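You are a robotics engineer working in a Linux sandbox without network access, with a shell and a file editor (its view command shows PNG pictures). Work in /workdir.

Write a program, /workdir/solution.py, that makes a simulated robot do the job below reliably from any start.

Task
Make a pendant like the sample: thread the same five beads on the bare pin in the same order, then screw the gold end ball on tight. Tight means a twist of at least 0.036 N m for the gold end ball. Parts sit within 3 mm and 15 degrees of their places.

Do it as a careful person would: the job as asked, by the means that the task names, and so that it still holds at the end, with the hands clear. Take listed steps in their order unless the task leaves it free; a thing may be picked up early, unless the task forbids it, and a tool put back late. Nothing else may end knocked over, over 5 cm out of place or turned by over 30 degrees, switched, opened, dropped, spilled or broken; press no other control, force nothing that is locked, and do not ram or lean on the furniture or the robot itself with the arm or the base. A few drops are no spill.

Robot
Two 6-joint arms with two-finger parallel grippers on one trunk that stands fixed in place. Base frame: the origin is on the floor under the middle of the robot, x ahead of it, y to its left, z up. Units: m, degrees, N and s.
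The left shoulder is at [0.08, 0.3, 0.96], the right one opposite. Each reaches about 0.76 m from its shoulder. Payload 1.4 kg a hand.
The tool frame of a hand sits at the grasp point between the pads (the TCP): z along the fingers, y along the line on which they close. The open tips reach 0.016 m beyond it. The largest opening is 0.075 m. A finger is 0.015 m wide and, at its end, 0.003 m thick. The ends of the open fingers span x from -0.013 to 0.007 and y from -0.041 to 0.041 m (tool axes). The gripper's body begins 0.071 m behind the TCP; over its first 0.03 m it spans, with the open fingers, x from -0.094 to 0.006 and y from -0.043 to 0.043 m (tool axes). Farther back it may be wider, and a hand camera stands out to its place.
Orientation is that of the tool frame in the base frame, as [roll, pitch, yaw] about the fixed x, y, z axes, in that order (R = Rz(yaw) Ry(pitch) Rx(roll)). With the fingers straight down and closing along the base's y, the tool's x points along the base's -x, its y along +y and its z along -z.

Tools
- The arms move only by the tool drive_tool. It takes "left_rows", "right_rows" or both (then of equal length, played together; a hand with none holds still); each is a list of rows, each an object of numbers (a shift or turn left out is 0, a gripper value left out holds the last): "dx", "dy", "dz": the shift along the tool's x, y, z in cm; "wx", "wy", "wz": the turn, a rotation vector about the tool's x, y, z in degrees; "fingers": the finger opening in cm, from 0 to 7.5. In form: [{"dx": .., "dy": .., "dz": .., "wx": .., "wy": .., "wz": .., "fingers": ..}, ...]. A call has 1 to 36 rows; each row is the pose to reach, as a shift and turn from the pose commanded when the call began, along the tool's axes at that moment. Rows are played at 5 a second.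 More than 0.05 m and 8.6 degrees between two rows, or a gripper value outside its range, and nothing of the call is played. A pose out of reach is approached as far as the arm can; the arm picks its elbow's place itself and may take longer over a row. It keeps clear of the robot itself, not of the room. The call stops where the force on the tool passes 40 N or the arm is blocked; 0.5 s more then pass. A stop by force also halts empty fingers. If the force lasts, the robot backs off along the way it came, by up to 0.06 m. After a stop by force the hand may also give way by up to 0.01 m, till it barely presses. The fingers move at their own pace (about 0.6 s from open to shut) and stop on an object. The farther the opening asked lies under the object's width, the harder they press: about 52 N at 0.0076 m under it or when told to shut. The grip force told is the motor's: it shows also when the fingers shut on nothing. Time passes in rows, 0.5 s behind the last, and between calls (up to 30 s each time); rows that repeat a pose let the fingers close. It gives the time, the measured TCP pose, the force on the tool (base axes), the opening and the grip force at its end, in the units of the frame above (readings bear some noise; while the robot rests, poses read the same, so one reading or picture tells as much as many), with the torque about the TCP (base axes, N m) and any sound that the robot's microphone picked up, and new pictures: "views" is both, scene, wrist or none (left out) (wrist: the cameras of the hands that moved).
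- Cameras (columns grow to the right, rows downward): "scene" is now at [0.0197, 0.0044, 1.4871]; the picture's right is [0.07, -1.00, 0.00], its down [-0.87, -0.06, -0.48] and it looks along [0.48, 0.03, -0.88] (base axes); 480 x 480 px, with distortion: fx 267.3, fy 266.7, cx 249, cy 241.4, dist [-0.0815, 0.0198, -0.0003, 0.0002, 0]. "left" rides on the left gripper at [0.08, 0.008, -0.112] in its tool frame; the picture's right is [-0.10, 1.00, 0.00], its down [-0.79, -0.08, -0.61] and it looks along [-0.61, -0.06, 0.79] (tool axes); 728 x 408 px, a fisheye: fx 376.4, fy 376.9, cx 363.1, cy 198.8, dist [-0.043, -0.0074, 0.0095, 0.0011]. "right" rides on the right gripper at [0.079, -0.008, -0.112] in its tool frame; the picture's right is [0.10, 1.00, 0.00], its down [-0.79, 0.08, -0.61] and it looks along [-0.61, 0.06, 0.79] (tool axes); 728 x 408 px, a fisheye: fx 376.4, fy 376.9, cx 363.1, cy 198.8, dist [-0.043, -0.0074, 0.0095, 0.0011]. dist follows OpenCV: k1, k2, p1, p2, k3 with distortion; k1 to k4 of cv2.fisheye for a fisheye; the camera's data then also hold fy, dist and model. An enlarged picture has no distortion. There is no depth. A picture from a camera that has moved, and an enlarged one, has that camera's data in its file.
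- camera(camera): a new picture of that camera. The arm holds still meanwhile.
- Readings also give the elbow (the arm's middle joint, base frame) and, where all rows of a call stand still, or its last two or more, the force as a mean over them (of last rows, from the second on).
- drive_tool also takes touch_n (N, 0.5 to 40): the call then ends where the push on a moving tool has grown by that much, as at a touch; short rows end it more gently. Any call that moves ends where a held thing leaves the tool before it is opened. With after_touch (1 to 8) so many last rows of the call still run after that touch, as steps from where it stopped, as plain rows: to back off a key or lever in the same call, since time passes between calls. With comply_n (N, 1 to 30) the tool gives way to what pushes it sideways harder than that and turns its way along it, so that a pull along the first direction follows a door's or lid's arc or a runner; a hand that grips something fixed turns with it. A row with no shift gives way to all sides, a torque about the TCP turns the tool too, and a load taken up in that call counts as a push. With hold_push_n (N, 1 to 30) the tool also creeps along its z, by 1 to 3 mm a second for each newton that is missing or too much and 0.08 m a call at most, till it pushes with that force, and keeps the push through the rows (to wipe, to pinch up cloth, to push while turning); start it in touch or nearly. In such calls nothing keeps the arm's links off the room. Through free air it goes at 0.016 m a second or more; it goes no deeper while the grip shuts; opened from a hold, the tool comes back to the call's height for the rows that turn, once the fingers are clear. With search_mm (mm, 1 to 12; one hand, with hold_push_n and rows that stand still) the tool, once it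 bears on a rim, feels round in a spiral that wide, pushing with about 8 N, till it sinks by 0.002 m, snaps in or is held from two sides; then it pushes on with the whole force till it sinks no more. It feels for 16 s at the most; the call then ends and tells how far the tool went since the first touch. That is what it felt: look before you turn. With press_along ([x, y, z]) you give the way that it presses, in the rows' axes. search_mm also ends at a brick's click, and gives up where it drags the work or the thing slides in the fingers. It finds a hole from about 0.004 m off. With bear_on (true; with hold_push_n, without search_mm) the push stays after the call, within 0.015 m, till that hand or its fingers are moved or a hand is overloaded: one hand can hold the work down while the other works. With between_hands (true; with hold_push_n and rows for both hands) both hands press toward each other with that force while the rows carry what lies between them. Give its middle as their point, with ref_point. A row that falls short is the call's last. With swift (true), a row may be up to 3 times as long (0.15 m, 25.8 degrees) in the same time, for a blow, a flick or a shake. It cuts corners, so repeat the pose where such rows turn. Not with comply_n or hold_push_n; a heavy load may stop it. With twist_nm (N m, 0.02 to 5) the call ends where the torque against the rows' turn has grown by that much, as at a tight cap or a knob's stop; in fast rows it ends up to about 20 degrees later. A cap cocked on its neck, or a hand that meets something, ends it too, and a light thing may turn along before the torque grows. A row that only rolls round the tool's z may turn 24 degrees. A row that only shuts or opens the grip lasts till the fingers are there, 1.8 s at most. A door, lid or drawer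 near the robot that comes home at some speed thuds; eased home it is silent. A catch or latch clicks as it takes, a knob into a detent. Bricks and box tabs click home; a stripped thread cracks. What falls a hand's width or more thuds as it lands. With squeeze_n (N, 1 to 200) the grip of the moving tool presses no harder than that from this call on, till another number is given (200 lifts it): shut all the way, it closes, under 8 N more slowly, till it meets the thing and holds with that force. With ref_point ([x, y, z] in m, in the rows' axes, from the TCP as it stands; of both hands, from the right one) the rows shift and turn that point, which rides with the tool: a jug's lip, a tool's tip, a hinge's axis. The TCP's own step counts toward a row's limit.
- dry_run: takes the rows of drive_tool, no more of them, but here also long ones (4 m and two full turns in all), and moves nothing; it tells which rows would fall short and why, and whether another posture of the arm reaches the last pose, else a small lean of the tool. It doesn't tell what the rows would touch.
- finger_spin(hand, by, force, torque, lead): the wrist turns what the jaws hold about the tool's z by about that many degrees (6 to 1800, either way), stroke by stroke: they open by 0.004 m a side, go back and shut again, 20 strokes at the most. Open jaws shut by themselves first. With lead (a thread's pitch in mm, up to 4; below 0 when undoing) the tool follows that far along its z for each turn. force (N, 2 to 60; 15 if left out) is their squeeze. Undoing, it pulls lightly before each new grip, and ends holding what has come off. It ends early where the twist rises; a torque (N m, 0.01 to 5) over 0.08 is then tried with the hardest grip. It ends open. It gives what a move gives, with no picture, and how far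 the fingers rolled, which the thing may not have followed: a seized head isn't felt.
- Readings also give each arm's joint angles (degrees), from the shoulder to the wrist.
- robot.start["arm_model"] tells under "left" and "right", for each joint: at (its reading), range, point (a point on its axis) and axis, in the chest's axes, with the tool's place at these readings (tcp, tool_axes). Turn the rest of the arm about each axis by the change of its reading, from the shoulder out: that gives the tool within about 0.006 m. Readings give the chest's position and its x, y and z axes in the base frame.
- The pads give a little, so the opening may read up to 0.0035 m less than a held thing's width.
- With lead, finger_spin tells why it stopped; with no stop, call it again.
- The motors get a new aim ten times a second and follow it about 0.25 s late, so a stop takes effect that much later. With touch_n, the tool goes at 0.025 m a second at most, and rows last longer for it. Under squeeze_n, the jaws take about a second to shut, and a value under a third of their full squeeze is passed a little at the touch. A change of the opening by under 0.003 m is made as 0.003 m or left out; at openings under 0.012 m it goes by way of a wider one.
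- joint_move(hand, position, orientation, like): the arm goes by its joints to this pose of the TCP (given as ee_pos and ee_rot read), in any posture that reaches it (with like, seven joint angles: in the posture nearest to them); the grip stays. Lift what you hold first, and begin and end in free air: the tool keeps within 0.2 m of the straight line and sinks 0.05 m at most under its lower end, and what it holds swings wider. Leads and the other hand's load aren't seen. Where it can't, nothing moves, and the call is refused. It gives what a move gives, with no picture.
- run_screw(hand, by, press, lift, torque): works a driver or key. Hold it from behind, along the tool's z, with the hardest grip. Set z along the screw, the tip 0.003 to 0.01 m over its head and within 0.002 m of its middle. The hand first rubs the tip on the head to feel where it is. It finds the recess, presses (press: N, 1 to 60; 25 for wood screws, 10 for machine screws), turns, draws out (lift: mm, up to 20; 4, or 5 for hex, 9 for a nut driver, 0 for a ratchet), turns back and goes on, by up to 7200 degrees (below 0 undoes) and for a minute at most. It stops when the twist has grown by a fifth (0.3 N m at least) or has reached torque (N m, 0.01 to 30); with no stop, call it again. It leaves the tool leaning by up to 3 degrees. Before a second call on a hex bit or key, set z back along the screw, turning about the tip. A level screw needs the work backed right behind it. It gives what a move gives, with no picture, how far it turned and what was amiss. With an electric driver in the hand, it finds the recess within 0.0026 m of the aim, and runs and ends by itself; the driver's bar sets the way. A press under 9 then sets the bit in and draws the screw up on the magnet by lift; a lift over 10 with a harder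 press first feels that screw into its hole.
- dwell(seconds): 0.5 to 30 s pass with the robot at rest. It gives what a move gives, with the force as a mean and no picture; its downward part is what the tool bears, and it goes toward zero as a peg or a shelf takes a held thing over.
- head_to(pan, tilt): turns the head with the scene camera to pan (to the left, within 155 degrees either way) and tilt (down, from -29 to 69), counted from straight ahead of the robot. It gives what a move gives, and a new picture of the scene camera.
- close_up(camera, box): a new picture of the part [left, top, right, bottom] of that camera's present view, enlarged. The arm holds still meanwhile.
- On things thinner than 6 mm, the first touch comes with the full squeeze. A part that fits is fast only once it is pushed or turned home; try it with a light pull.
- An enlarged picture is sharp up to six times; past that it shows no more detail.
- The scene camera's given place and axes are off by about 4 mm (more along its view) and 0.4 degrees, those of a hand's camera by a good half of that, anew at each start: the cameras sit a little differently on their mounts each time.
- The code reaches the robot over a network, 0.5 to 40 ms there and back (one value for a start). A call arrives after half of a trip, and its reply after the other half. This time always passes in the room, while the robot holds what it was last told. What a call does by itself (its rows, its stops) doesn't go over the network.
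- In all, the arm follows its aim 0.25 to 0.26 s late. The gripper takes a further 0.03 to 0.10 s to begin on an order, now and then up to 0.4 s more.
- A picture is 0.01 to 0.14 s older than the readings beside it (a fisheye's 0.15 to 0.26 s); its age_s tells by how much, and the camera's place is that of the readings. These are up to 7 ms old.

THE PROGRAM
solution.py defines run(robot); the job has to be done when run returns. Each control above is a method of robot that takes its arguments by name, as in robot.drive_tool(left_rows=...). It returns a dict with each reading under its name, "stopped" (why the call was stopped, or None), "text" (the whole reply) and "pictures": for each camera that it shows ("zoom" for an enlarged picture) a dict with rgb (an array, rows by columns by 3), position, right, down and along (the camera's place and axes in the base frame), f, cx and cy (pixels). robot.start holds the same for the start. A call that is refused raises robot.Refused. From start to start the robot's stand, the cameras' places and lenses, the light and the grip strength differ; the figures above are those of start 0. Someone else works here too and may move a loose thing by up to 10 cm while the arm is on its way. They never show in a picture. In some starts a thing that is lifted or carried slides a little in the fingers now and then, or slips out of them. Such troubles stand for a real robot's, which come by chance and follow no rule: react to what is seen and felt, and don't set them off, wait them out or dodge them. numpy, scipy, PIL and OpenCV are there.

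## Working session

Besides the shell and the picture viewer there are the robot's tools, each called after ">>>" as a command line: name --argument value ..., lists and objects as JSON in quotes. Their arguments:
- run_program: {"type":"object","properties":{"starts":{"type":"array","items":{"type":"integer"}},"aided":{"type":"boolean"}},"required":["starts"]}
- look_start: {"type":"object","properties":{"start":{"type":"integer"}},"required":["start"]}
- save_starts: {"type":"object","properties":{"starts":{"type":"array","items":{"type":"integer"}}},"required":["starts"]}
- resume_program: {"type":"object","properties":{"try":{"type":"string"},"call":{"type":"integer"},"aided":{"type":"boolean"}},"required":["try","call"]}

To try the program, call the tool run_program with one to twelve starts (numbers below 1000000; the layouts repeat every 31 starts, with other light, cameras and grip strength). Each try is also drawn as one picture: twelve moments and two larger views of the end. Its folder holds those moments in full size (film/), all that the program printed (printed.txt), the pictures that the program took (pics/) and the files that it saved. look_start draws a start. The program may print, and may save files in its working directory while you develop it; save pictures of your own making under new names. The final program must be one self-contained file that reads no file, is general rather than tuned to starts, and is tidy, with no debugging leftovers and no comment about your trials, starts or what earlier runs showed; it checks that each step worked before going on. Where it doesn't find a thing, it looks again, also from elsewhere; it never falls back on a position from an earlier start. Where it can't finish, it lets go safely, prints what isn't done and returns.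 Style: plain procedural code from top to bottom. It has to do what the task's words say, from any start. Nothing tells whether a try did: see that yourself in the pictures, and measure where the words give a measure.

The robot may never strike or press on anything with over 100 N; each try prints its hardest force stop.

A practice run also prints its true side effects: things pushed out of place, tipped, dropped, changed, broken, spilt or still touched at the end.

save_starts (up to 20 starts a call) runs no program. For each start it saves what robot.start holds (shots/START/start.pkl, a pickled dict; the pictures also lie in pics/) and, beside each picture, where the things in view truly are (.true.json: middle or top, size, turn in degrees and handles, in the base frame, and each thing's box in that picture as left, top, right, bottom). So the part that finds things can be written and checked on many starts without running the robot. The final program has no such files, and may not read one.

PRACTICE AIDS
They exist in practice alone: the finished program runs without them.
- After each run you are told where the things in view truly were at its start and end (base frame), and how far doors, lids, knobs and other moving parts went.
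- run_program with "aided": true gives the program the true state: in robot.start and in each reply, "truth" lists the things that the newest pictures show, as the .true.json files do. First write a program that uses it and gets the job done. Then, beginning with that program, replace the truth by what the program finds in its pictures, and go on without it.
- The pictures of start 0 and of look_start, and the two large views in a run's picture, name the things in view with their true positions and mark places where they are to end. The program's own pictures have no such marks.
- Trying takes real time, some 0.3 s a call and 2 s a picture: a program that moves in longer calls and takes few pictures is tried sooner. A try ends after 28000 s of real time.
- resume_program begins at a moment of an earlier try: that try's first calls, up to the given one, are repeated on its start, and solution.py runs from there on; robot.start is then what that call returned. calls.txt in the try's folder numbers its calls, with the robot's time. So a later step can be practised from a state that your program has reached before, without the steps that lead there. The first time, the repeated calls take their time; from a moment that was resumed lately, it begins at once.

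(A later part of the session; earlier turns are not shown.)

```bash
cd /workdir && sed -n 1,430p solution.py
```

```text
"""Make a pendant like the sample: thread its five beads on the bare pin and screw the gold ball on tight.

The head's camera maps the board and reads the sample. The arms' readings are too coarse for a bead's bore,
so each part is picked and threaded under the hand's own camera, looking straight down on it.
"""
from contextlib import suppress
from functools import lru_cache, partial
from itertools import permutations

import cv2
import numpy as np
from scipy import ndimage
from scipy.optimize import least_squares
from scipy.spatial.transform import Rotation

MM = 0.001
UP = np.array([0.0, 0.0, 1.0])
OTHER = {'left': 'right', 'right': 'left'}
SIDE = {'left': 1, 'right': -1}

# The arm: its six working joints, and a dying shake of them (degrees) that outdoes their friction.
JOINTS = [0, 1, 3, 4, 5, 6]
SHAKE = np.array([(1.2, 1.2, -1.1, -1.1, 0.9, 0.9, -0.7, -0.7, 0, 0),
                  (1, -1, 1, -1, 1, -1, 0.8, -0.6, 0, 0),
                  (0, 1, 1, -1, -1, 0.8, 0.8, -0.6, 0, 0)])[[0, 1, 2, 2, 0, 2]].T * [0.37, 0.9, 0.5, 0.4, 0.3, 0.25]

# The hand, in tool axes: where a bead is held, and the pads' front corners.
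GRASP = np.array([0.0, 0.0, 0.010])
FINGER_REACH = 7.5 * MM
EMPTY = 8 * MM
PAD_CORNER = np.array([0.005, 0.0, 0.016])
FINGER_HULL = [(0.008, 0.003, 0.017), (0.007, 0.025, -0.04), (-0.05, 0.025, -0.04)]
FINGER_OUTLINES = {
    -1: [(-2.75, -7.6), (0, 0), (1.0, -0.15), (1.8, 0.1), (2.8, -0.7), (5.05, -7.6)],
    1: [(-5.4, -7.6), (-2.85, -0.5), (-1.6, 0.35), (-0.8, 0), (0, 0), (1.1, -7.6)]}

# Leaning one way the hand's camera looks at the fingertips from the side; leaning the other way,
# with the wrist rolled round, it looks straight down on them.
SIDE_TILT = 35
SIDE_JOINTS = np.array([30.0, 40, 80, 55, 90, 0])
STROKE = 40
OVERHEAD_LEAN = 25
OVERHEAD_ROLLS = (-115, -90, -65)

# The parts: radius, half axis along the bore and half height (mm), and their tone.
SHAPES = {'green': (8.0, 6.6, 5.5), 'pink': (8.0, 6.6, 5.5), 'blue': (8.0, 6.6, 5.5),
          'red': (7.0, 5.4, 4.5), 'white': (8.47, 8.3, 6.5), 'gold': (7.0, 7.0, 6.5),
          'silver': (7.25, 5.5, 4.5), 'black': (7.0, 5.4, 4.5)}
TONES = {'green': (4.84, -0.31, -0.26), 'pink': (5.08, 0.59, 0.2), 'blue': (4.9, -0.04, 0.47),
         'black': (4.57, 0.15, -0.01), 'red': (4.78, 0.75, 0), 'white': (5.32, 0.11, -0.02),
         'silver': (5.27, 0.11, -0.05), 'gold': (5.12, 0.23, -0.31)}
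FLUTES, FLUTE_DEPTH = 12, 0.035
MOUTH_RADII = (2.1, 2.88)
BEAD_COUNT = 5

# The twist (N m) from which the ball counts as tight.
TIGHT = 0.036

# The pin, its holder's plates (half length, half width, drop), the board's half size and the stands on it (mm).
PIN_RADIUS = 1.5
PIN_FLAT = 0.62
PIN_LENGTH = 61 * MM
BALL_SEAT = 2 * MM
HOLDER = [(17.65, 13.67, 0), (17.65, 13.67, 15), (24.5, 19.5, 15)]
HOLDER_HEIGHT = 27 * MM
HOLDER_TO_TIP = 63 * MM
FELT = (185, 90)
FELT_TO_TIP = 87.5 * MM
STAND_TOP = 13 * MM
STAND_HEIGHT = 10.5 * MM

# How high over the pin's tip the hands travel, and the head's pans and tilts for looking over the board.
CRUISE = 32 * MM
HEAD_VIEWS = [(0, 56), (-25, 56), (25, 56), (0, 42)]

NOW = {}     # the latest readings
ARMS = {}    # what is known about each arm
PLACES = {}  # where the things are
HELD = {}    # the part in the fingers: its name, and its middle and lower mouth in the tool's axes
BOARD = {}   # the board's middle and axes, and the tones of its beads
STANDS = {}  # each part's stand, from the pin in the board's axes; from afar a bare stand looks like some parts
BARE = []    # places at which a close look showed no part


class Trouble(Exception):
    """A step can't be finished."""


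def unit(v):
    return np.asarray(v, float) / np.linalg.norm(v)


def rotation(degrees):
    return cv2.Rodrigues(np.radians(np.asarray(degrees, float)))[0]


def turn_of(R):
    return Rotation.from_matrix(R).as_rotvec(degrees=True)


def attitude(yaw, tilt=SIDE_TILT):
    """Fingers down, leaning by tilt toward the heading yaw."""
    return rotation([0, 0, yaw]) @ rotation([0, -tilt, 0]) @ np.diag([-1.0, 1.0, -1.0])


# ---------------------------------------------------------------- the arms

def chain(hand, q, point=(0, 0, 0)):
    """Place of a point of the tool, the tool's axes and their Jacobian at the joint angles q."""
    model = ARMS[hand]['model']
    R, shift = np.array(NOW['chest axes'], float).T, ARMS[hand]['chest']
    axes, pivots = [], []
    for i, angle in zip(JOINTS, q):
        axis, pivot = unit(R @ model['axis'][i]), R @ model['point'][i] + shift
        turn = rotation(axis * (angle - model['at'][i]))
        R, shift = turn @ R, turn @ (shift - pivot) + pivot
        axes.append(axis)
        pivots.append(pivot)
    tool = R @ np.transpose(model['tool_axes'])
    place = R @ model['tcp'] + shift + tool @ point
    return place, tool, np.c_[np.radians(np.cross(axes, place - np.array(pivots))), axes].T


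def joints_for(hand, place, tool, q, point=(0, 0, 0)):
    for _ in range(12):
        p, R, jacobian = chain(hand, q, point)
        step = np.linalg.solve(jacobian, np.r_[place - p, turn_of(tool @ R.T)])
        q = q + step / max(1, np.abs(step).max() / 15)
        if np.abs(step).max() < 0.002:
            return q
    raise Trouble(f'the {hand} hand does not reach that far')


def read_pose(hand):
    return (np.array(NOW[hand + '_ee_pos']),
            Rotation.from_euler('xyz', NOW[hand + '_ee_rot'], degrees=True).as_matrix())


def true_pose(hand, point=GRASP):
    """Where a point of the tool is once the joints' zero errors are allowed for."""
    return chain(hand, ARMS[hand]['q'] + ARMS[hand]['zero'], point)[:2]


def note(reply):
    """Take in the readings. The tool's pose tells the joint angles more finely, unless the arm is stretched out."""
    NOW.update(reply)
    for hand, arm in ARMS.items():
        arm['q'] = np.array(NOW[hand + '_joint angles'])[JOINTS]
        with suppress(Trouble):
            arm['q'] = joints_for(hand, *read_pose(hand), arm['q'])
    return reply


def in_rows(hand, path):
    """A path of joint angles, with more of them wherever a step is too long for one row."""
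    steps = [ARMS[hand]['aim']]
    for q in path:
        (p0, R0, _), (p, R, _) = chain(hand, steps[-1]), chain(hand, q)
        count = 1 + int(max(np.linalg.norm(p - p0) / 0.04, np.linalg.norm(turn_of(R0.T @ R)) / 7))
        steps += list(np.linspace(steps[-1], q, count + 1)[1:])
    return steps[1:]


def play(robot, hand, path, opening=None, **options):
    """Command a path of joint angles. Gives the reason why it was cut short, if it was."""
    arm, path = ARMS[hand], in_rows(hand, path)
    for k in range(0, len(path), 36):
        p0, R0, _ = chain(hand, arm['aim'])
        rows = []
        for q in path[k:k + 36]:
            p, R, _ = chain(hand, q)
            row = np.r_[R0.T @ (p - p0) * 100, turn_of(R0.T @ R)].tolist()
            rows.append(dict(zip(('dx', 'dy', 'dz', 'wx', 'wy', 'wz'), row)))
        if opening is not None:
            rows[0]['fingers'] = float(opening * 100)
        stopped = note(robot.drive_tool(**{hand + '_rows': rows}, **options))['stopped']
        arm['aim'] = arm['q'] if stopped else q
        if stopped:
            return stopped
    return None


def move(robot, hand, path, opening=None):
    stopped = play(robot, hand, path, opening)
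    if stopped:
        raise Trouble(f'the {hand} arm was stopped: {stopped}')


def aimed_pose(hand, point=GRASP):
    return chain(hand, ARMS[hand]['aim'] + ARMS[hand]['zero'], point)[:2]


def held_up(hand):
    """Whether the hand bears on something: it stays higher over its aim than friction explains."""
    return true_pose(hand)[0][2] - aimed_pose(hand)[0][2] > 11 * MM


def path_through(hand, poses, point=GRASP):
    arm = ARMS[hand]
    q, path = arm['aim'] + arm['zero'], []
    for place, tool in poses:
        q = joints_for(hand, place, tool, q, point)
        path.append(q - arm['zero'])
    return path


def line(start, end, pace):
    """Poses along a straight line with an even turn."""
    turn = turn_of(end[1] @ start[1].T)
    count = 1 + int(max(np.linalg.norm(end[0] - start[0]) / pace, np.linalg.norm(turn) / 6))
    return [(start[0] + share * (end[0] - start[0]), rotation(share * turn) @ start[1])
            for share in np.arange(1, count + 1) / count]


def travel(robot, hand, stops, opening=None, pace=0.025, point=GRASP):
    """Carry a point of the tool along straight lines through some poses (place, axes)."""
    poses = [aimed_pose(hand, point)]
    for stop in stops:
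        poses += line(poses[-1], stop, pace)
    move(robot, hand, path_through(hand, poses[1:] + poses[-1:], point), opening)


def settle(robot, hand, q):
    """Aim at joint angles near by and shake the joints about them, so that they rest in the middle of their play."""
    move(robot, hand, q + SHAKE)


def set_fingers(robot, hand, opening, **options):
    play(robot, hand, [ARMS[hand]['aim']] * 3, opening, **options)
    return NOW[hand + '_opening']


def heading(hand, place):
    """The yaw in which the arm stretches toward a place."""
    reach = place - ARMS[hand]['chest'] - ARMS[hand]['model']['point'][0]
    return np.degrees(np.arctan2(reach[1], reach[0]))


def overhead(hand, place, point=GRASP, roll=None):
    """The joint angles to ask for that put a point of the tool at a place, with the camera right above it."""
    roll = roll or ARMS[hand]['roll']

    def misfit(q):
        p, R, _ = chain(hand, np.r_[q, roll] + ARMS[hand]['zero'], point)
        return np.r_[(p - place) * 5, R[2, 1], R[2, 0] - np.sin(np.radians(OVERHEAD_LEAN))]
    low, high = np.array(ARMS[hand]['model']['range'])[JOINTS[:5]].T
    return np.r_[least_squares(misfit, [40, 40, 80, 55, 115], bounds=(low + 12, high - 2)).x, roll]


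def swing(robot, hand, q, opening=None):
    """Go to other joint angles through free air."""
    start = ARMS[hand]['aim']
    count = 1 + int(np.linalg.norm((q - start) * [1.4, 1.4, 1.2, 1, 1, 1]) / 5)
    move(robot, hand, [start + (q - start) * min(1, k / count) for k in range(1, count + 2)], opening)


def glide(robot, hand, places, opening=None, pace=0.02):
    """Carry the grasp point through some places, with the camera above it all the way."""
    points = [aimed_pose(hand)[0]]
    for place in places:
        points += list(np.linspace(points[-1], place, 2 + int(np.linalg.norm(place - points[-1]) / pace))[1:])
    move(robot, hand, [overhead(hand, point) for point in points[1:] + points[-1:]], opening)


def above(place):
    """The point over a place at which the fingers clear everything on the board."""
    return np.r_[place[:2], max(place[2], PLACES['pin'][2] + CRUISE)]


def rise(robot, hand):
    """Go straight up till the hand is clear; from there on its wrist has the usual roll."""
    place, tool = aimed_pose(hand)
    if abs(ARMS[hand]['aim'][5] - ARMS[hand]['roll']) < 10:
        glide(robot, hand, [above(place)], pace=6 * MM)
    else:
        travel(robot, hand, [(above(place), tool)], pace=6 * MM)
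    ARMS[hand]['roll'] = OVERHEAD_ROLLS[0]


def park(robot, hand):
    """Take the hand out to its side, where it hides nothing from the head."""
    if not ARMS[hand]['parked']:
        if 'pin' in PLACES:
            rise(robot, hand)
        swing(robot, hand, overhead(hand, ARMS[hand]['chest'] + [0.33, 0.41 * SIDE[hand], 0.01]))
        ARMS[hand]['parked'] = True


# ---------------------------------------------------------------- pictures

def project(pic, points):
    d = np.asarray(points, float) - pic['position']
    depth = np.maximum(d @ pic['along'], 1e-6)
    a, b = d @ pic['right'] / depth, d @ pic['down'] / depth
    r, k, scale = np.hypot(a, b) + 1e-9, pic.get('dist'), 1
    if pic.get('model') == 'fisheye':
        t = np.arctan(r)
        scale = t * (1 + k[0] * t ** 2 + k[1] * t ** 4 + k[2] * t ** 6 + k[3] * t ** 8) / r
    elif k is not None:
        scale = 1 + k[0] * r ** 2 + k[1] * r ** 4
    return np.stack([pic['cx'] + pic['f'] * a * scale, pic['cy'] + pic.get('fy', pic['f']) * b * scale], -1)


def placed(hand, pic):
    """A hand's picture, with its camera where the arm's corrected model has it."""
    eye, tool = true_pose(hand, ARMS[hand]['eye'])
    return {**pic, 'position': eye, **{key: tool @ axis for key, axis in ARMS[hand]['view'].items()}}


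def enlarge(robot, name, camera, point, radius):
    rows, columns = camera['rgb'].shape[:2]
    half = radius / np.linalg.norm(point - camera['position']) * camera['f']
    half = int(np.clip(half, max(rows, columns) / 12, rows / 2))
    u, v = np.clip(project(camera, point), half, [columns - half, rows - half]).astype(int).tolist()
    reply = note(robot.close_up(camera=name, box=[u - half, v - half, u + half, v + half]))
    return reply['pictures']['zoom']


def look(robot, hand, point, radius=0.02):
    """An enlarged picture of what lies round a point, from a hand's camera."""
    return placed(hand, enlarge(robot, hand, placed(hand, ARMS[hand]['camera']), point, radius))


def view_axes(pic, point, up=UP):
    ray = unit(point - pic['position'])
    across = unit(np.cross(ray, up))
    return across, np.cross(ray, across), ray


def facing(pic, point, half, step, up=UP):
    """The picture redrawn as seen straight toward a point, at step metres a pixel there."""
    across, down, _ = view_axes(pic, point, up)
    n = int(round(half / step))
    grid = np.arange(-n, n + 1) * step
    uv = project(pic, point + grid[None, :, None] * across + grid[:, None, None] * down).astype(np.float32)
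    rgb = pic['rgb'].astype(np.float32)
    shrink = step * pic['f'] / np.linalg.norm(point - pic['position'])
    if shrink > 1.3:
        rgb = cv2.GaussianBlur(rgb, (0, 0), 0.4 * shrink)
    return np.clip(cv2.remap(rgb, uv[..., 0], uv[..., 1], cv2.INTER_CUBIC, borderMode=cv2.BORDER_REPLICATE), 0, 255)


def at_height(pic, point, height):
    """The points of the same rays that lie at a height."""
    ray = point - pic['position']
    return pic['position'] + ray * (height - pic['position'][2]) / ray[..., 2:]


def edge_maps(image, sigma, bins=24):
    """How clear an edge runs through each pixel, for each of so many directions."""
    g = cv2.GaussianBlur(np.log(image + 30), (0, 0), sigma)
    grey = g.mean(2, keepdims=True)
    g = np.concatenate([grey, 1.5 * (g - grey)], 2)
    gx, gy = cv2.Sobel(g, cv2.CV_32F, 1, 0) * sigma / 8, cv2.Sobel(g, cv2.CV_32F, 0, 1) * sigma / 8
    xx, yy, xy = (gx * gx).sum(2), (gy * gy).sum(2), (gx * gy).sum(2)
    size = np.sqrt(xx + yy) + 1e-6
    strength = size / (0.006 + np.sqrt(cv2.GaussianBlur(xx + yy, (0, 0), 3 * sigma)) + 0.5 * size)
    cos2, sin2 = (xx - yy) / size ** 2, 2 * xy / size ** 2
    return [(strength * np.maximum(cos2 * np.cos(a) + sin2 * np.sin(a), 0) ** 3).astype(np.float32)
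            for a in np.arange(bins) * 2 * np.pi / bins]


def tones(image):
    """Brightness, redness and blueness, all logarithmic."""
    g = np.log(image + 8.0)
    return np.stack([g.mean(-1), g[..., 0] - g[..., 1], g[..., 2] - g[..., 1]], -1)


def ring_tones(pic, point, radius, inner):
    """The tones round a point, from the share inner of a radius out to it."""
    image = facing(pic, point, radius, 0.25 * MM)
    radii = np.hypot(*(np.indices(image.shape[:2]) / (len(image) // 2) - 1))
    return tones(image)[(radii > inner) & (radii < 1)]


def unlikeness(seen, tone):
    return np.linalg.norm((seen - tone) / [0.25, 0.09, 0.09], axis=-1)


def likeness(image, tone, step):
    """How well the best small patch near each pixel has a tone; a glint spoils only some of them."""
    size = 2 * int(2.5 * MM / step) + 1
    alike = 1 / (1 + (unlikeness(tones(cv2.medianBlur(image.astype(np.uint8), size)), tone) / 2.2) ** 4)
    return cv2.dilate(alike, cv2.getStructuringElement(cv2.MORPH_ELLIPSE, (size, size)))


def match(pic, point, outlines, search, step, scales=(1,), up=UP, tone=None):
    """Find one of some outlines (rows of x, y, normal angle, weight) near a point.

    Gives its place, as far away as its size tells, and a score from 0 to 1.
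    """
    trials = [(outline, scale) for outline in outlines for scale in scales]
    reach = max(np.abs(outline[:, :2]).max() * scale for outline, scale in trials)
    image = facing(pic, point, search + reach + 4 * step, step, up)
    distance = np.linalg.norm(point - pic['position'])
    maps = edge_maps(image, max(1.0, 0.9 * distance / pic['f'] / step))
    n, m = len(image) // 2, int(round(search / step))
    score = np.zeros((len(trials), 2 * m + 1, 2 * m + 1), np.float32)
    for k, (outline, scale) in enumerate(trials):
        bins = np.round(outline[:, 2] / np.pi * len(maps)).astype(int) % len(maps)
        for (x, y), b, weight in zip(outline[:, :2] * scale / step + n, bins, outline[:, 3] / outline[:, 3].sum()):
            score[k] += weight * cv2.getRectSubPix(maps[b], score.shape[1:], (float(x), float(y)))
    if tone is not None:
        score *= likeness(image, tone, step)[n - m:n + m + 1, n - m:n + m + 1]
    k, i, j = np.unravel_index(score.argmax(), score.shape)
    outline, scale = trials[k]
    across, down, _ = view_axes(pic, point, up)
    seen = point + (j - m) * step * across + (i - m) * step * down
    return pic['position'] + unit(seen - pic['position']) * distance / scale, float(score.max())


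def spread(share, count):
    """Scales about 1."""
    return 1 + np.linspace(-share, share, count)


def polyline(corners, spacing=0.2):
    """Outline rows along some corners (mm)."""
    rows = []
    for a, b in zip(np.array(corners[:-1], float), np.array(corners[1:], float)):
        count = max(2, int(np.linalg.norm(b - a) / spacing))
        normal = np.arctan2(a[0] - b[0], b[1] - a[1])
        rows += [[*(a + (b - a) * (i + 0.5) / count) * MM, normal, 1] for i in range(count)]
    return np.array(rows)


def rings(*radii):
    """Outline rows of circles (mm) about one middle."""
    angle = (np.arange(48) + 0.5) * 2 * np.pi / 48
    return np.vstack([np.c_[r * MM * np.cos(angle), r * MM * np.sin(angle), angle, np.ones(48)] for r in radii])
```

```bash
cd /workdir && sed -n 430,830p solution.py
```

```text
    return np.vstack([np.c_[r * MM * np.cos(angle), r * MM * np.sin(angle), angle, np.ones(48)] for r in radii])


def flattened(pic, point, others):
    """Where other points appear (mm) in the view straight toward a point."""
    across, down, ray = view_axes(pic, point)
    d = np.asarray(others) - pic['position']
    return np.stack([d @ across, d @ down], -1) / (d @ ray)[..., None] * ((point - pic['position']) @ ray) / MM


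def half_height(name):
    return SHAPES[name][2] * MM


def levels_of(beads):
    """How high over the pin's tip the middles of some beads are once they are threaded."""
    halves = np.array([half_height(name) for name in beads])
    return 2 * np.cumsum(halves) - halves - PIN_LENGTH


def bead_outlines(name, pic, point):
    """The silhouettes that an upright bead can show; a fluted one has several."""
    radius, half_axis, top = SHAPES[name]
    t = np.linspace(-1, 1, 41) * np.arcsin(top / half_axis)
    r, z = radius * np.cos(t), half_axis * np.sin(t)
    angle = (np.arange(96) + 0.5) * 2 * np.pi / 96
    nx, ny = np.cos(angle), np.sin(angle)
    s = unit(point - pic['position']) @ UP
    c, flat = np.sqrt(1 - s * s), np.hypot(nx, ny * s)
    i = np.argmax(flat[:, None] * r + (ny * c)[:, None] * z, 1)
    rim = np.c_[r[i] * nx / flat, r[i] * ny * s * s / flat + z[i] * c] * MM
    if name != 'silver' or c > 0.4:
        return [np.c_[rim, angle, np.ones(96)]]
    waves = [FLUTES * angle + phase for phase in np.arange(8) * np.pi / 4]
    return [np.c_[rim * (1 + FLUTE_DEPTH * np.cos(wave))[:, None],
                  angle + FLUTES * FLUTE_DEPTH * np.sin(wave), np.ones(96)] for wave in waves]


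def refine_bead(pic, name, point, search):
    """A bead's middle near a point, as far away as its size tells, and the score."""
    seen, _ = match(pic, point, bead_outlines(name, pic, point), search, 0.13 * MM, spread(0.03, 5))
    return match(pic, seen, bead_outlines(name, pic, seen), 0.4 * MM, 0.05 * MM, spread(0.015, 7))


def spot_bead(name, pic, point, search):
    """Roughly where a bead is, told from others by its tone, and the score."""
    outlines = bead_outlines(name, pic, point)[::2]
    seen, score = match(pic, point, outlines, search, 0.4 * MM, spread(0.04, 3), tone=TONES[name])
    return at_height(pic, seen, point[2]), score


def find_bead(pic, name, point, search):
    """A bead's middle, at the height of the point near which it is sought, and the score."""
    seen, score = refine_bead(pic, name, spot_bead(name, pic, point, search)[0], max(2 * MM, 0.3 * search))
    alike = likeness(facing(pic, seen, 5 * MM, 0.5 * MM), TONES[name], 0.5 * MM)[10, 10]
    return at_height(pic, seen, point[2]), score * min(1, 2 * alike)


def find_tip(pic, tip, search):
    """The tip of the pin from above: a small flat within the rim of its cone."""
    seen, _ = match(pic, tip, [rings(PIN_FLAT, PIN_FLAT, PIN_RADIUS)], search, 0.07 * MM)
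    seen, score = match(pic, seen, [rings(PIN_FLAT, PIN_FLAT, PIN_RADIUS)], 0.3 * MM, 0.04 * MM)
    return at_height(pic, seen, tip[2]), score


def outside(outline, *covers):
    """The rows of an outline that the hull of some others doesn't hide."""
    hull = cv2.convexHull((np.vstack(covers)[:, :2] / MM).astype(np.float32))
    return outline[[cv2.pointPolygonTest(hull, (x, y), True) < -0.3 for x, y in outline[:, :2] / MM]]


def pendant_outline(pic, point, parts):
    """The silhouette round a point of a stack of parts (name, middle), each of which hides some of the one below."""
    outlines = []
    for name, middle in parts:
        rows = bead_outlines(name, pic, middle)[0]
        rows[:, :2] = flattened(pic, point, middle + rows[:, :2] @ view_axes(pic, middle)[:2]) * MM
        outlines.append(rows)
    return np.vstack([outside(lower, upper) for lower, upper in zip(outlines, outlines[1:])] + outlines[-1:])


def plate_outline(pic, top, plate, spacing):
    """The edges of a level rectangle (half length, half width, drop; mm) of a holder."""
    corners = np.array([(1, 1, -1), (1, -1, -1), (-1, -1, -1), (-1, 1, -1), (1, 1, -1)]) * plate * MM
    return polyline(flattened(pic, top, top + corners @ BOARD['axes'].T), spacing)


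def spot_holder(pic, top, search, step=0.6 * MM):
    """Roughly where the middle of a holder's top is, and the score."""
    upper, lower, foot = [plate_outline(pic, top, plate, 1.5) for plate in HOLDER]
    seen, score = match(pic, top, [np.r_[upper, outside(foot, upper, lower)]], search, step, spread(0.02, 3))
    return at_height(pic, seen, top[2]), score


# ---------------------------------------------------------------- calibration

def wake(robot):
    for memory in (NOW, ARMS, PLACES, HELD, BOARD, STANDS, BARE):
        memory.clear()
    NOW.update(robot.start)
    for hand in OTHER:
        camera, (origin, tool) = robot.start['pictures'][hand], read_pose(hand)
        ARMS[hand] = {'model': robot.start['arm_model'][hand], 'chest': np.array(NOW['chest position']),
                      'zero': np.zeros(6), 'sightings': [], 'parked': False, 'roll': OVERHEAD_ROLLS[0],
                      'camera': camera, 'eye': tool.T @ (camera['position'] - origin),
                      'view': {key: tool.T @ camera[key] for key in ('right', 'down', 'along')}}
    note(robot.start)
    for arm in ARMS.values():
        arm['aim'] = arm['q']


def calibrate_mount(robot, hand):
    """Find out from the hand's own fingertips where its camera truly sits."""
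    corner, tool = true_pose(hand, PAD_CORNER)
    pic = look(robot, hand, corner, 0.028)
    gap = NOW[hand + '_opening'] + 0.5 * MM
    found = []
    for way, corners in FINGER_OUTLINES.items():
        outline = polyline(np.array(corners) * [SIDE[hand], 1])
        outline[:, 3] = 1 / (1 - outline[:, 1] / (2 * MM))
        point = corner + tool[:, 1] * way * SIDE[hand] * gap / 2
        point, _ = match(pic, point, [outline], 11 * MM, 0.15 * MM, up=-tool[:, 2])
        point, _ = match(pic, point, [outline], 0.5 * MM, 0.04 * MM, up=-tool[:, 2])
        found.append(point)
    span = found[1] - found[0]
    scale = gap / np.linalg.norm(span)
    seen = pic['position'] + (np.mean(found, 0) - pic['position']) * scale
    if abs(scale - 1) > 0.14 or abs(unit(span) @ tool[:, 1]) < 0.998:
        return False
    ARMS[hand]['eye'] = ARMS[hand]['eye'] + tool.T @ (corner - seen)
    return True


def record(hand, place, pic, point, ranged=False):
    """A sighting of a known place: the joint angles, and the ray to it in the tool's axes."""
    return place, ARMS[hand]['q'], true_pose(hand)[1].T @ (point - pic['position']), ranged


def fit_zeros(hand, sightings, expected=0, leeway=5):
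    """Find the joints' zero errors that make the rays meet their places. Gives each ray's miss."""
    def misfit(zero):
        rows = []
        for place, q, ray, ranged in sightings:
            eye, tool, _ = chain(hand, q + zero, ARMS[hand]['eye'])
            miss = tool.T @ (place - eye) - ray
            rows.append(miss if ranged else np.cross(miss, unit(ray)))
        return np.r_[np.ravel(rows) / MM, (zero - expected) / leeway]
    fit = least_squares(misfit, ARMS[hand]['zero'], loss='cauchy', f_scale=2)
    ARMS[hand]['zero'] = fit.x
    misses = np.linalg.norm(fit.fun[:-6].reshape(-1, 3), axis=1) * MM
    return misses


def sight_beads(robot, hand):
    """Correct the arm's model by the loose parts that its camera shows."""
    arm = ARMS[hand]
    raw = note(robot.camera(camera=hand))['pictures'][hand]
    for search in (12 * MM if len(arm['sightings']) > 2 else 45 * MM, 8 * MM):
        pic, fresh = placed(hand, raw), []
        for name in [name for name in SHAPES if name in PLACES]:
            if (np.abs(project(pic, PLACES[name]) / pic['rgb'].shape[1::-1] - 0.5) < 0.47).all():
                point, score = find_bead(pic, name, PLACES[name], search)
                if score > 0.27:
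                    fresh.append(record(hand, PLACES[name], pic, point))
        misses = fit_zeros(hand, fresh + arm['sightings'])
    arm['sightings'] += [sighting for sighting, miss in zip(fresh, misses) if miss < 3 * MM]


def track_holder(hand, pic, top, search, scales=(1,)):
    """The middle of the holder's top, from those of its edges that the fingers leave in sight."""
    origin, tool = true_pose(hand, np.zeros(3))
    half = NOW[hand + '_opening'] / 2
    fingers = origin + np.array([(x, side * (half + y), z) for side in (-1, 1) for x, y, z in FINGER_HULL]) @ tool.T
    for reach, step, sizes in ((search, 0.3 * MM, (1,)), (0.8 * MM, 0.1 * MM, scales)):
        upper, lower, foot = [plate_outline(pic, top, plate, 0.5) for plate in HOLDER]
        outline = np.r_[upper, outside(foot, upper, lower)] if reach == search else upper
        outline = outside(outline, flattened(pic, top, fingers) * MM)
        if len(outline) < 30:
            return top, 0
        top, score = match(pic, top, [outline], reach, step, sizes)
    return top, score


def over_pin(hand, height):
    """The place of the grasp point, that high over the tip, that puts the camera right above the pin."""
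    tool = chain(hand, overhead(hand, PLACES['pin']) + ARMS[hand]['zero'])[1]
    return PLACES['pin'] - 0.02 * unit(tool[:, 2] * [1, 1, 0]) + height * UP


def register(robot, hand):
    """Fit the arm's model to the board: to the bearings of the beads, and to the size of the holder."""
    arm, top = ARMS[hand], PLACES['pin'] - HOLDER_TO_TIP * UP
    for shift in ((0, 0, 0), (0, 0.03, 0), (0, -0.03, 0.02), (-0.04, 0, 0.02)):
        swing(robot, hand, overhead(hand, over_pin(hand, 0.05) + shift), 0.075)
        sight_beads(robot, hand)
        if len(arm['sightings']) < 4:
            continue
        glide(robot, hand, [over_pin(hand, CRUISE)], 0.03)
        pic = look(robot, hand, top, 0.036)
        seen, score = track_holder(hand, pic, top, 10 * MM, spread(0.04, 33))
        if score > 0.4:
            fit_zeros(hand, arm['sightings'] + [record(hand, top, pic, seen, ranged=True)])
            return
    arm.update(sightings=[], zero=np.zeros(6))
    raise Trouble(f'the {hand} hand did not find the board')


# ---------------------------------------------------------------- the survey

def find_board(pic):
    """The purple board is the bluest wide patch before the robot; its size tells how high it lies."""
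    step = 1 * MM
    x, y = np.mgrid[0.15:0.85:step, -0.6:0.6:step]
    guess = NOW['chest position'][2] - 0.15
    uv = project(pic, np.dstack([x, y, np.full_like(x, guess)])).astype(np.float32)
    blueness = tones(pic['rgb'])[..., 2].astype(np.float32)
    blueness = cv2.remap(blueness, uv[..., 0], uv[..., 1], cv2.INTER_LINEAR, borderValue=-1)
    smooth = cv2.blur(blueness, (81, 81))
    i, j = np.unravel_index(smooth.argmax(), smooth.shape)
    patch = ndimage.binary_fill_holes(cv2.blur(blueness, (3, 3)) > smooth[i, j] - 0.13)
    labels = ndimage.label(cv2.morphologyEx(patch.astype(np.uint8), cv2.MORPH_OPEN, np.ones((31, 31))))[0]
    corners = cv2.boxPoints(cv2.minAreaRect(np.argwhere(labels == labels[i, j]).astype(np.float32)))
    corners = np.c_[corners * step + [x[0, 0], y[0, 0]], np.full(4, guess)]
    short, long = sorted(np.diff(corners[:3], axis=0), key=np.linalg.norm)
    scales = np.array(FELT) * 2 * MM / [np.linalg.norm(long), np.linalg.norm(short)]
    if abs(scales[0] / scales[1] - 1) > 0.08 or abs(scales[0] - 1) > 0.3:
        return False
    BOARD['middle'] = pic['position'] + (corners.mean(0) - pic['position']) * scales[0]
    BOARD['axes'] = rotation([0, 0, np.degrees(np.arctan2(long[1], long[0])) % 180])
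    return True


def board_halves():
    """The middles of the board's two halves, each of which gets an enlarged picture."""
    return [BOARD['middle'] + BOARD['axes'] @ [side * FELT[0] * MM / 2, 0, 0.02] for side in (-1, 1)]


def taken_by(tip):
    """The lines (foot, top, radius in mm) that a holder and its pin take up."""
    top = tip - HOLDER_TO_TIP * UP
    return [(top - HOLDER_HEIGHT * UP, top, 28), (top, tip, 12)]


def scan(tiles, spot, height, taken):
    """Spot a thing cell by cell over the board, clear of some taken lines: places and their pictures, best first."""
    finds = []
    for along in np.linspace(-5, 5, 6) / 6 * FELT[0] * MM:
        for across in np.linspace(-2, 2, 3) / 3 * FELT[1] * MM:
            pic = tiles[int(along > 0)]
            place, score = spot(pic, BOARD['middle'] + BOARD['axes'] @ [along, across, height], 32 * MM)
            clear = [np.linalg.norm(flattened(pic, place, np.linspace(foot, top, 12)), axis=1).min() > radius
                     for foot, top, radius in taken]
            beyond = np.abs((place - BOARD['middle']) @ BOARD['axes'][:, :2]) / MM - FELT
            if all(clear) and beyond.max() < 12:
                finds.append((score, place, pic))
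    return [find[1:] for find in sorted(finds, key=lambda find: -find[0])]


def spot_loose(name, pic, point, search):
    """Roughly where a loose part is, and the score; it counts only as far as felt lies round it."""
    place, score = spot_bead(name, pic, point, search)
    felt = np.median(tones(facing(pic, BOARD['middle'], 0.08, 2 * MM)), (0, 1))
    return place, score * np.mean(unlikeness(ring_tones(pic, place, 13 * MM, 0.77), felt) < 1.3)


def stand_of(name):
    """Where the middle of a part is while it sits on its stand."""
    return PLACES['pin'] + BOARD['axes'] @ STANDS[name]


def on_felt(name):
    return PLACES[name][2] < stand_of(name)[2] - STAND_HEIGHT / 2


def locate(tiles, name):
    """Note where a loose part is, if the pictures show it."""
    others = [other for other in STANDS if other != name]
    stands = BARE + [stand_of(other) for other in others]
    taken = taken_by(PLACES['pin']) + taken_by(PLACES['sample'])
    taken += [(stand - STAND_TOP * UP, stand, 8) for stand in stands]
    taken += [(PLACES[other], PLACES[other], 8) for other in others if other in PLACES]
    finds = scan(tiles, partial(spot_loose, name), STAND_TOP + half_height(name), taken)
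    for place, pic in finds[:3 if name in STANDS else 1]:
        place, score = find_bead(pic, name, place, 2 * MM)
        if score > 0.26:
            STANDS.setdefault(name, (place - PLACES['pin']) @ BOARD['axes'])
            fallen = np.linalg.norm((place - stand_of(name))[:2]) > 8 * MM
            PLACES[name] = at_height(pic, place, place[2] - fallen * STAND_HEIGHT)
            if name != 'gold' and name not in BOARD['tones']:
                BOARD['tones'][name] = band_tone(pic, name, place)
            return


def map_things(tiles, loose):
    """Find the two holders and the loose parts. At first, the holder with a gold ball over it bears the sample."""
    taken, holders = [], []
    for _ in range(2):
        finds = scan(tiles, spot_holder, HOLDER_HEIGHT, taken)
        if not finds:
            return False
        top, pic = finds[0]
        top, score = spot_holder(pic, top, 3 * MM, 0.2 * MM)
        if score < 0.3:
            return False
        tip = top + HOLDER_TO_TIP * UP
        taken += taken_by(tip)
        holders.append((find_bead(pic, 'gold', tip, 5 * MM)[1], tip))
    (_, pin), (_, sample) = sorted(holders, key=lambda holder: holder[0])
    if (sample - pin) @ BOARD.setdefault('toward sample', sample - pin) < 0:
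        pin, sample = sample, pin
    PLACES.clear()
    PLACES.update(pin=pin, sample=sample)
    for name in loose:
        locate(tiles, name)
    return True


def band_tone(pic, name, place):
    """The tone of that part of a bead which stays in sight with another on top of it."""
    step = 0.2 * MM
    image = facing(pic, place, 9 * MM, step)
    rim = bead_outlines(name, pic, place)[0][:, :2]
    cover = rim + (flattened(pic, place, place + 2 * half_height(name) * UP) + [0, 1]) * MM
    band = np.zeros(image.shape[:2], np.uint8)
    for corners, value in ((0.85 * rim, 1), (cover, 0)):
        cv2.fillConvexPoly(band, np.round(corners / step + len(image) // 2).astype(np.int32), value)
    return np.median(tones(image)[band > 0], 0)


def read_stack(robot, tip):
    """The beads of a finished pendant from the bottom up, told by the tones of the loose ones."""
    pic = enlarge(robot, 'scene', BOARD['view'], tip, 0.1)
    score = find_bead(pic, 'gold', tip, 3 * MM)[1]

    @lru_cache(None)
    def difference(name, level):
        return band_tone(pic, name, tip + level * UP) - BOARD['tones'][name]

    def misfit(order):
        differences = np.array([difference(name, level) for name, level in zip(order, levels_of(order).round(4))])
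        return unlikeness(differences, [np.clip(np.median(differences[:, 0]), -0.2, 0), 0, 0]).clip(0, 3).mean()

    ranked = sorted(permutations(BOARD['tones'], BEAD_COUNT), key=misfit)
    if ranked and score > 0.15 and misfit(ranked[0]) < min(1.3, misfit(ranked[1]) - 0.05):
        return list(ranked[0])
    return None


def survey(robot, loose=(), wanted=(), first=0):
    """Look over the board with the head's camera, from other angles too while a wanted part is not seen."""
    for hand in OTHER:
        park(robot, hand)
    mapped = False
    for pan, tilt in HEAD_VIEWS[first:] + HEAD_VIEWS[:first]:
        wide = BOARD['view'] = note(robot.head_to(pan=pan, tilt=tilt))['pictures']['scene']
        if not (find_board(wide) and find_board(enlarge(robot, 'scene', wide, BOARD['middle'], 0.25))):
            continue
        tiles = [enlarge(robot, 'scene', wide, middle, 0.135) for middle in board_halves()]
        mapped = map_things(tiles, loose) or mapped
        if mapped and set(wanted) <= set(PLACES):
            break
    if not mapped:
        raise Trouble('the board with its two holders was not found')


# ---------------------------------------------------------------- picking

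def patience(k):
    """The share of a miss to correct at the k-th try: each rest scatters, so the misses are averaged."""
    return max(0.35, 1 / (1 + 0.6 * k))


def clearance(hand, roll, name, place):
    """How far the open hand, sent to a place for a part, stays from other things; small ones may be brushed."""
    for goal in (above(place), place):
        origin, tool, _ = chain(hand, overhead(hand, goal, roll=roll) + ARMS[hand]['zero'])
        if np.linalg.norm(origin + tool @ GRASP - goal) > 2 * MM:
            return -1
    posts = [stand_of(other) - 6 * MM * UP for other in STANDS if other != name or on_felt(name)]
    things = [(posts + [PLACES[other] for other in STANDS if other != name and other in PLACES], -5)]
    plates = np.array([(i * a, j * b, -c) for a, b, c in HOLDER for i in (-1, 0, 1) for j in (-1, 0, 1)])
    for tip in (PLACES['pin'], PLACES['sample']):
        top = tip - HOLDER_TO_TIP * UP
        things += [(np.linspace(top, tip, 8), 9), (top + plates @ BOARD['axes'].T * MM, 0)]
    gaps = []
    for points, radius in things:
        x, y, z = ((points - origin) @ tool / MM).T
        faces = [z - 16, x - 6, -94 - x, (z - 20 - x) / np.sqrt(2), np.abs(y) - np.minimum(43, 24 - 0.4 * z)]
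        gaps.append(np.max(faces, 0).min() - radius)
    return min(gaps) * MM


def roomiest(hand, name):
    """The room that a hand has by a part on the felt, counted up to what is plenty, and the wrist's roll for it."""
    rooms = [min(clearance(hand, roll, name, PLACES[name]), 15 * MM) for roll in OVERHEAD_ROLLS]
    return max(rooms), OVERHEAD_ROLLS[np.argmax(rooms)]


def seek(robot, hand, name):
    """Look for a part with a hand's camera, which also sees behind the holders."""
    for side in (0, -0.06, 0.06):
```

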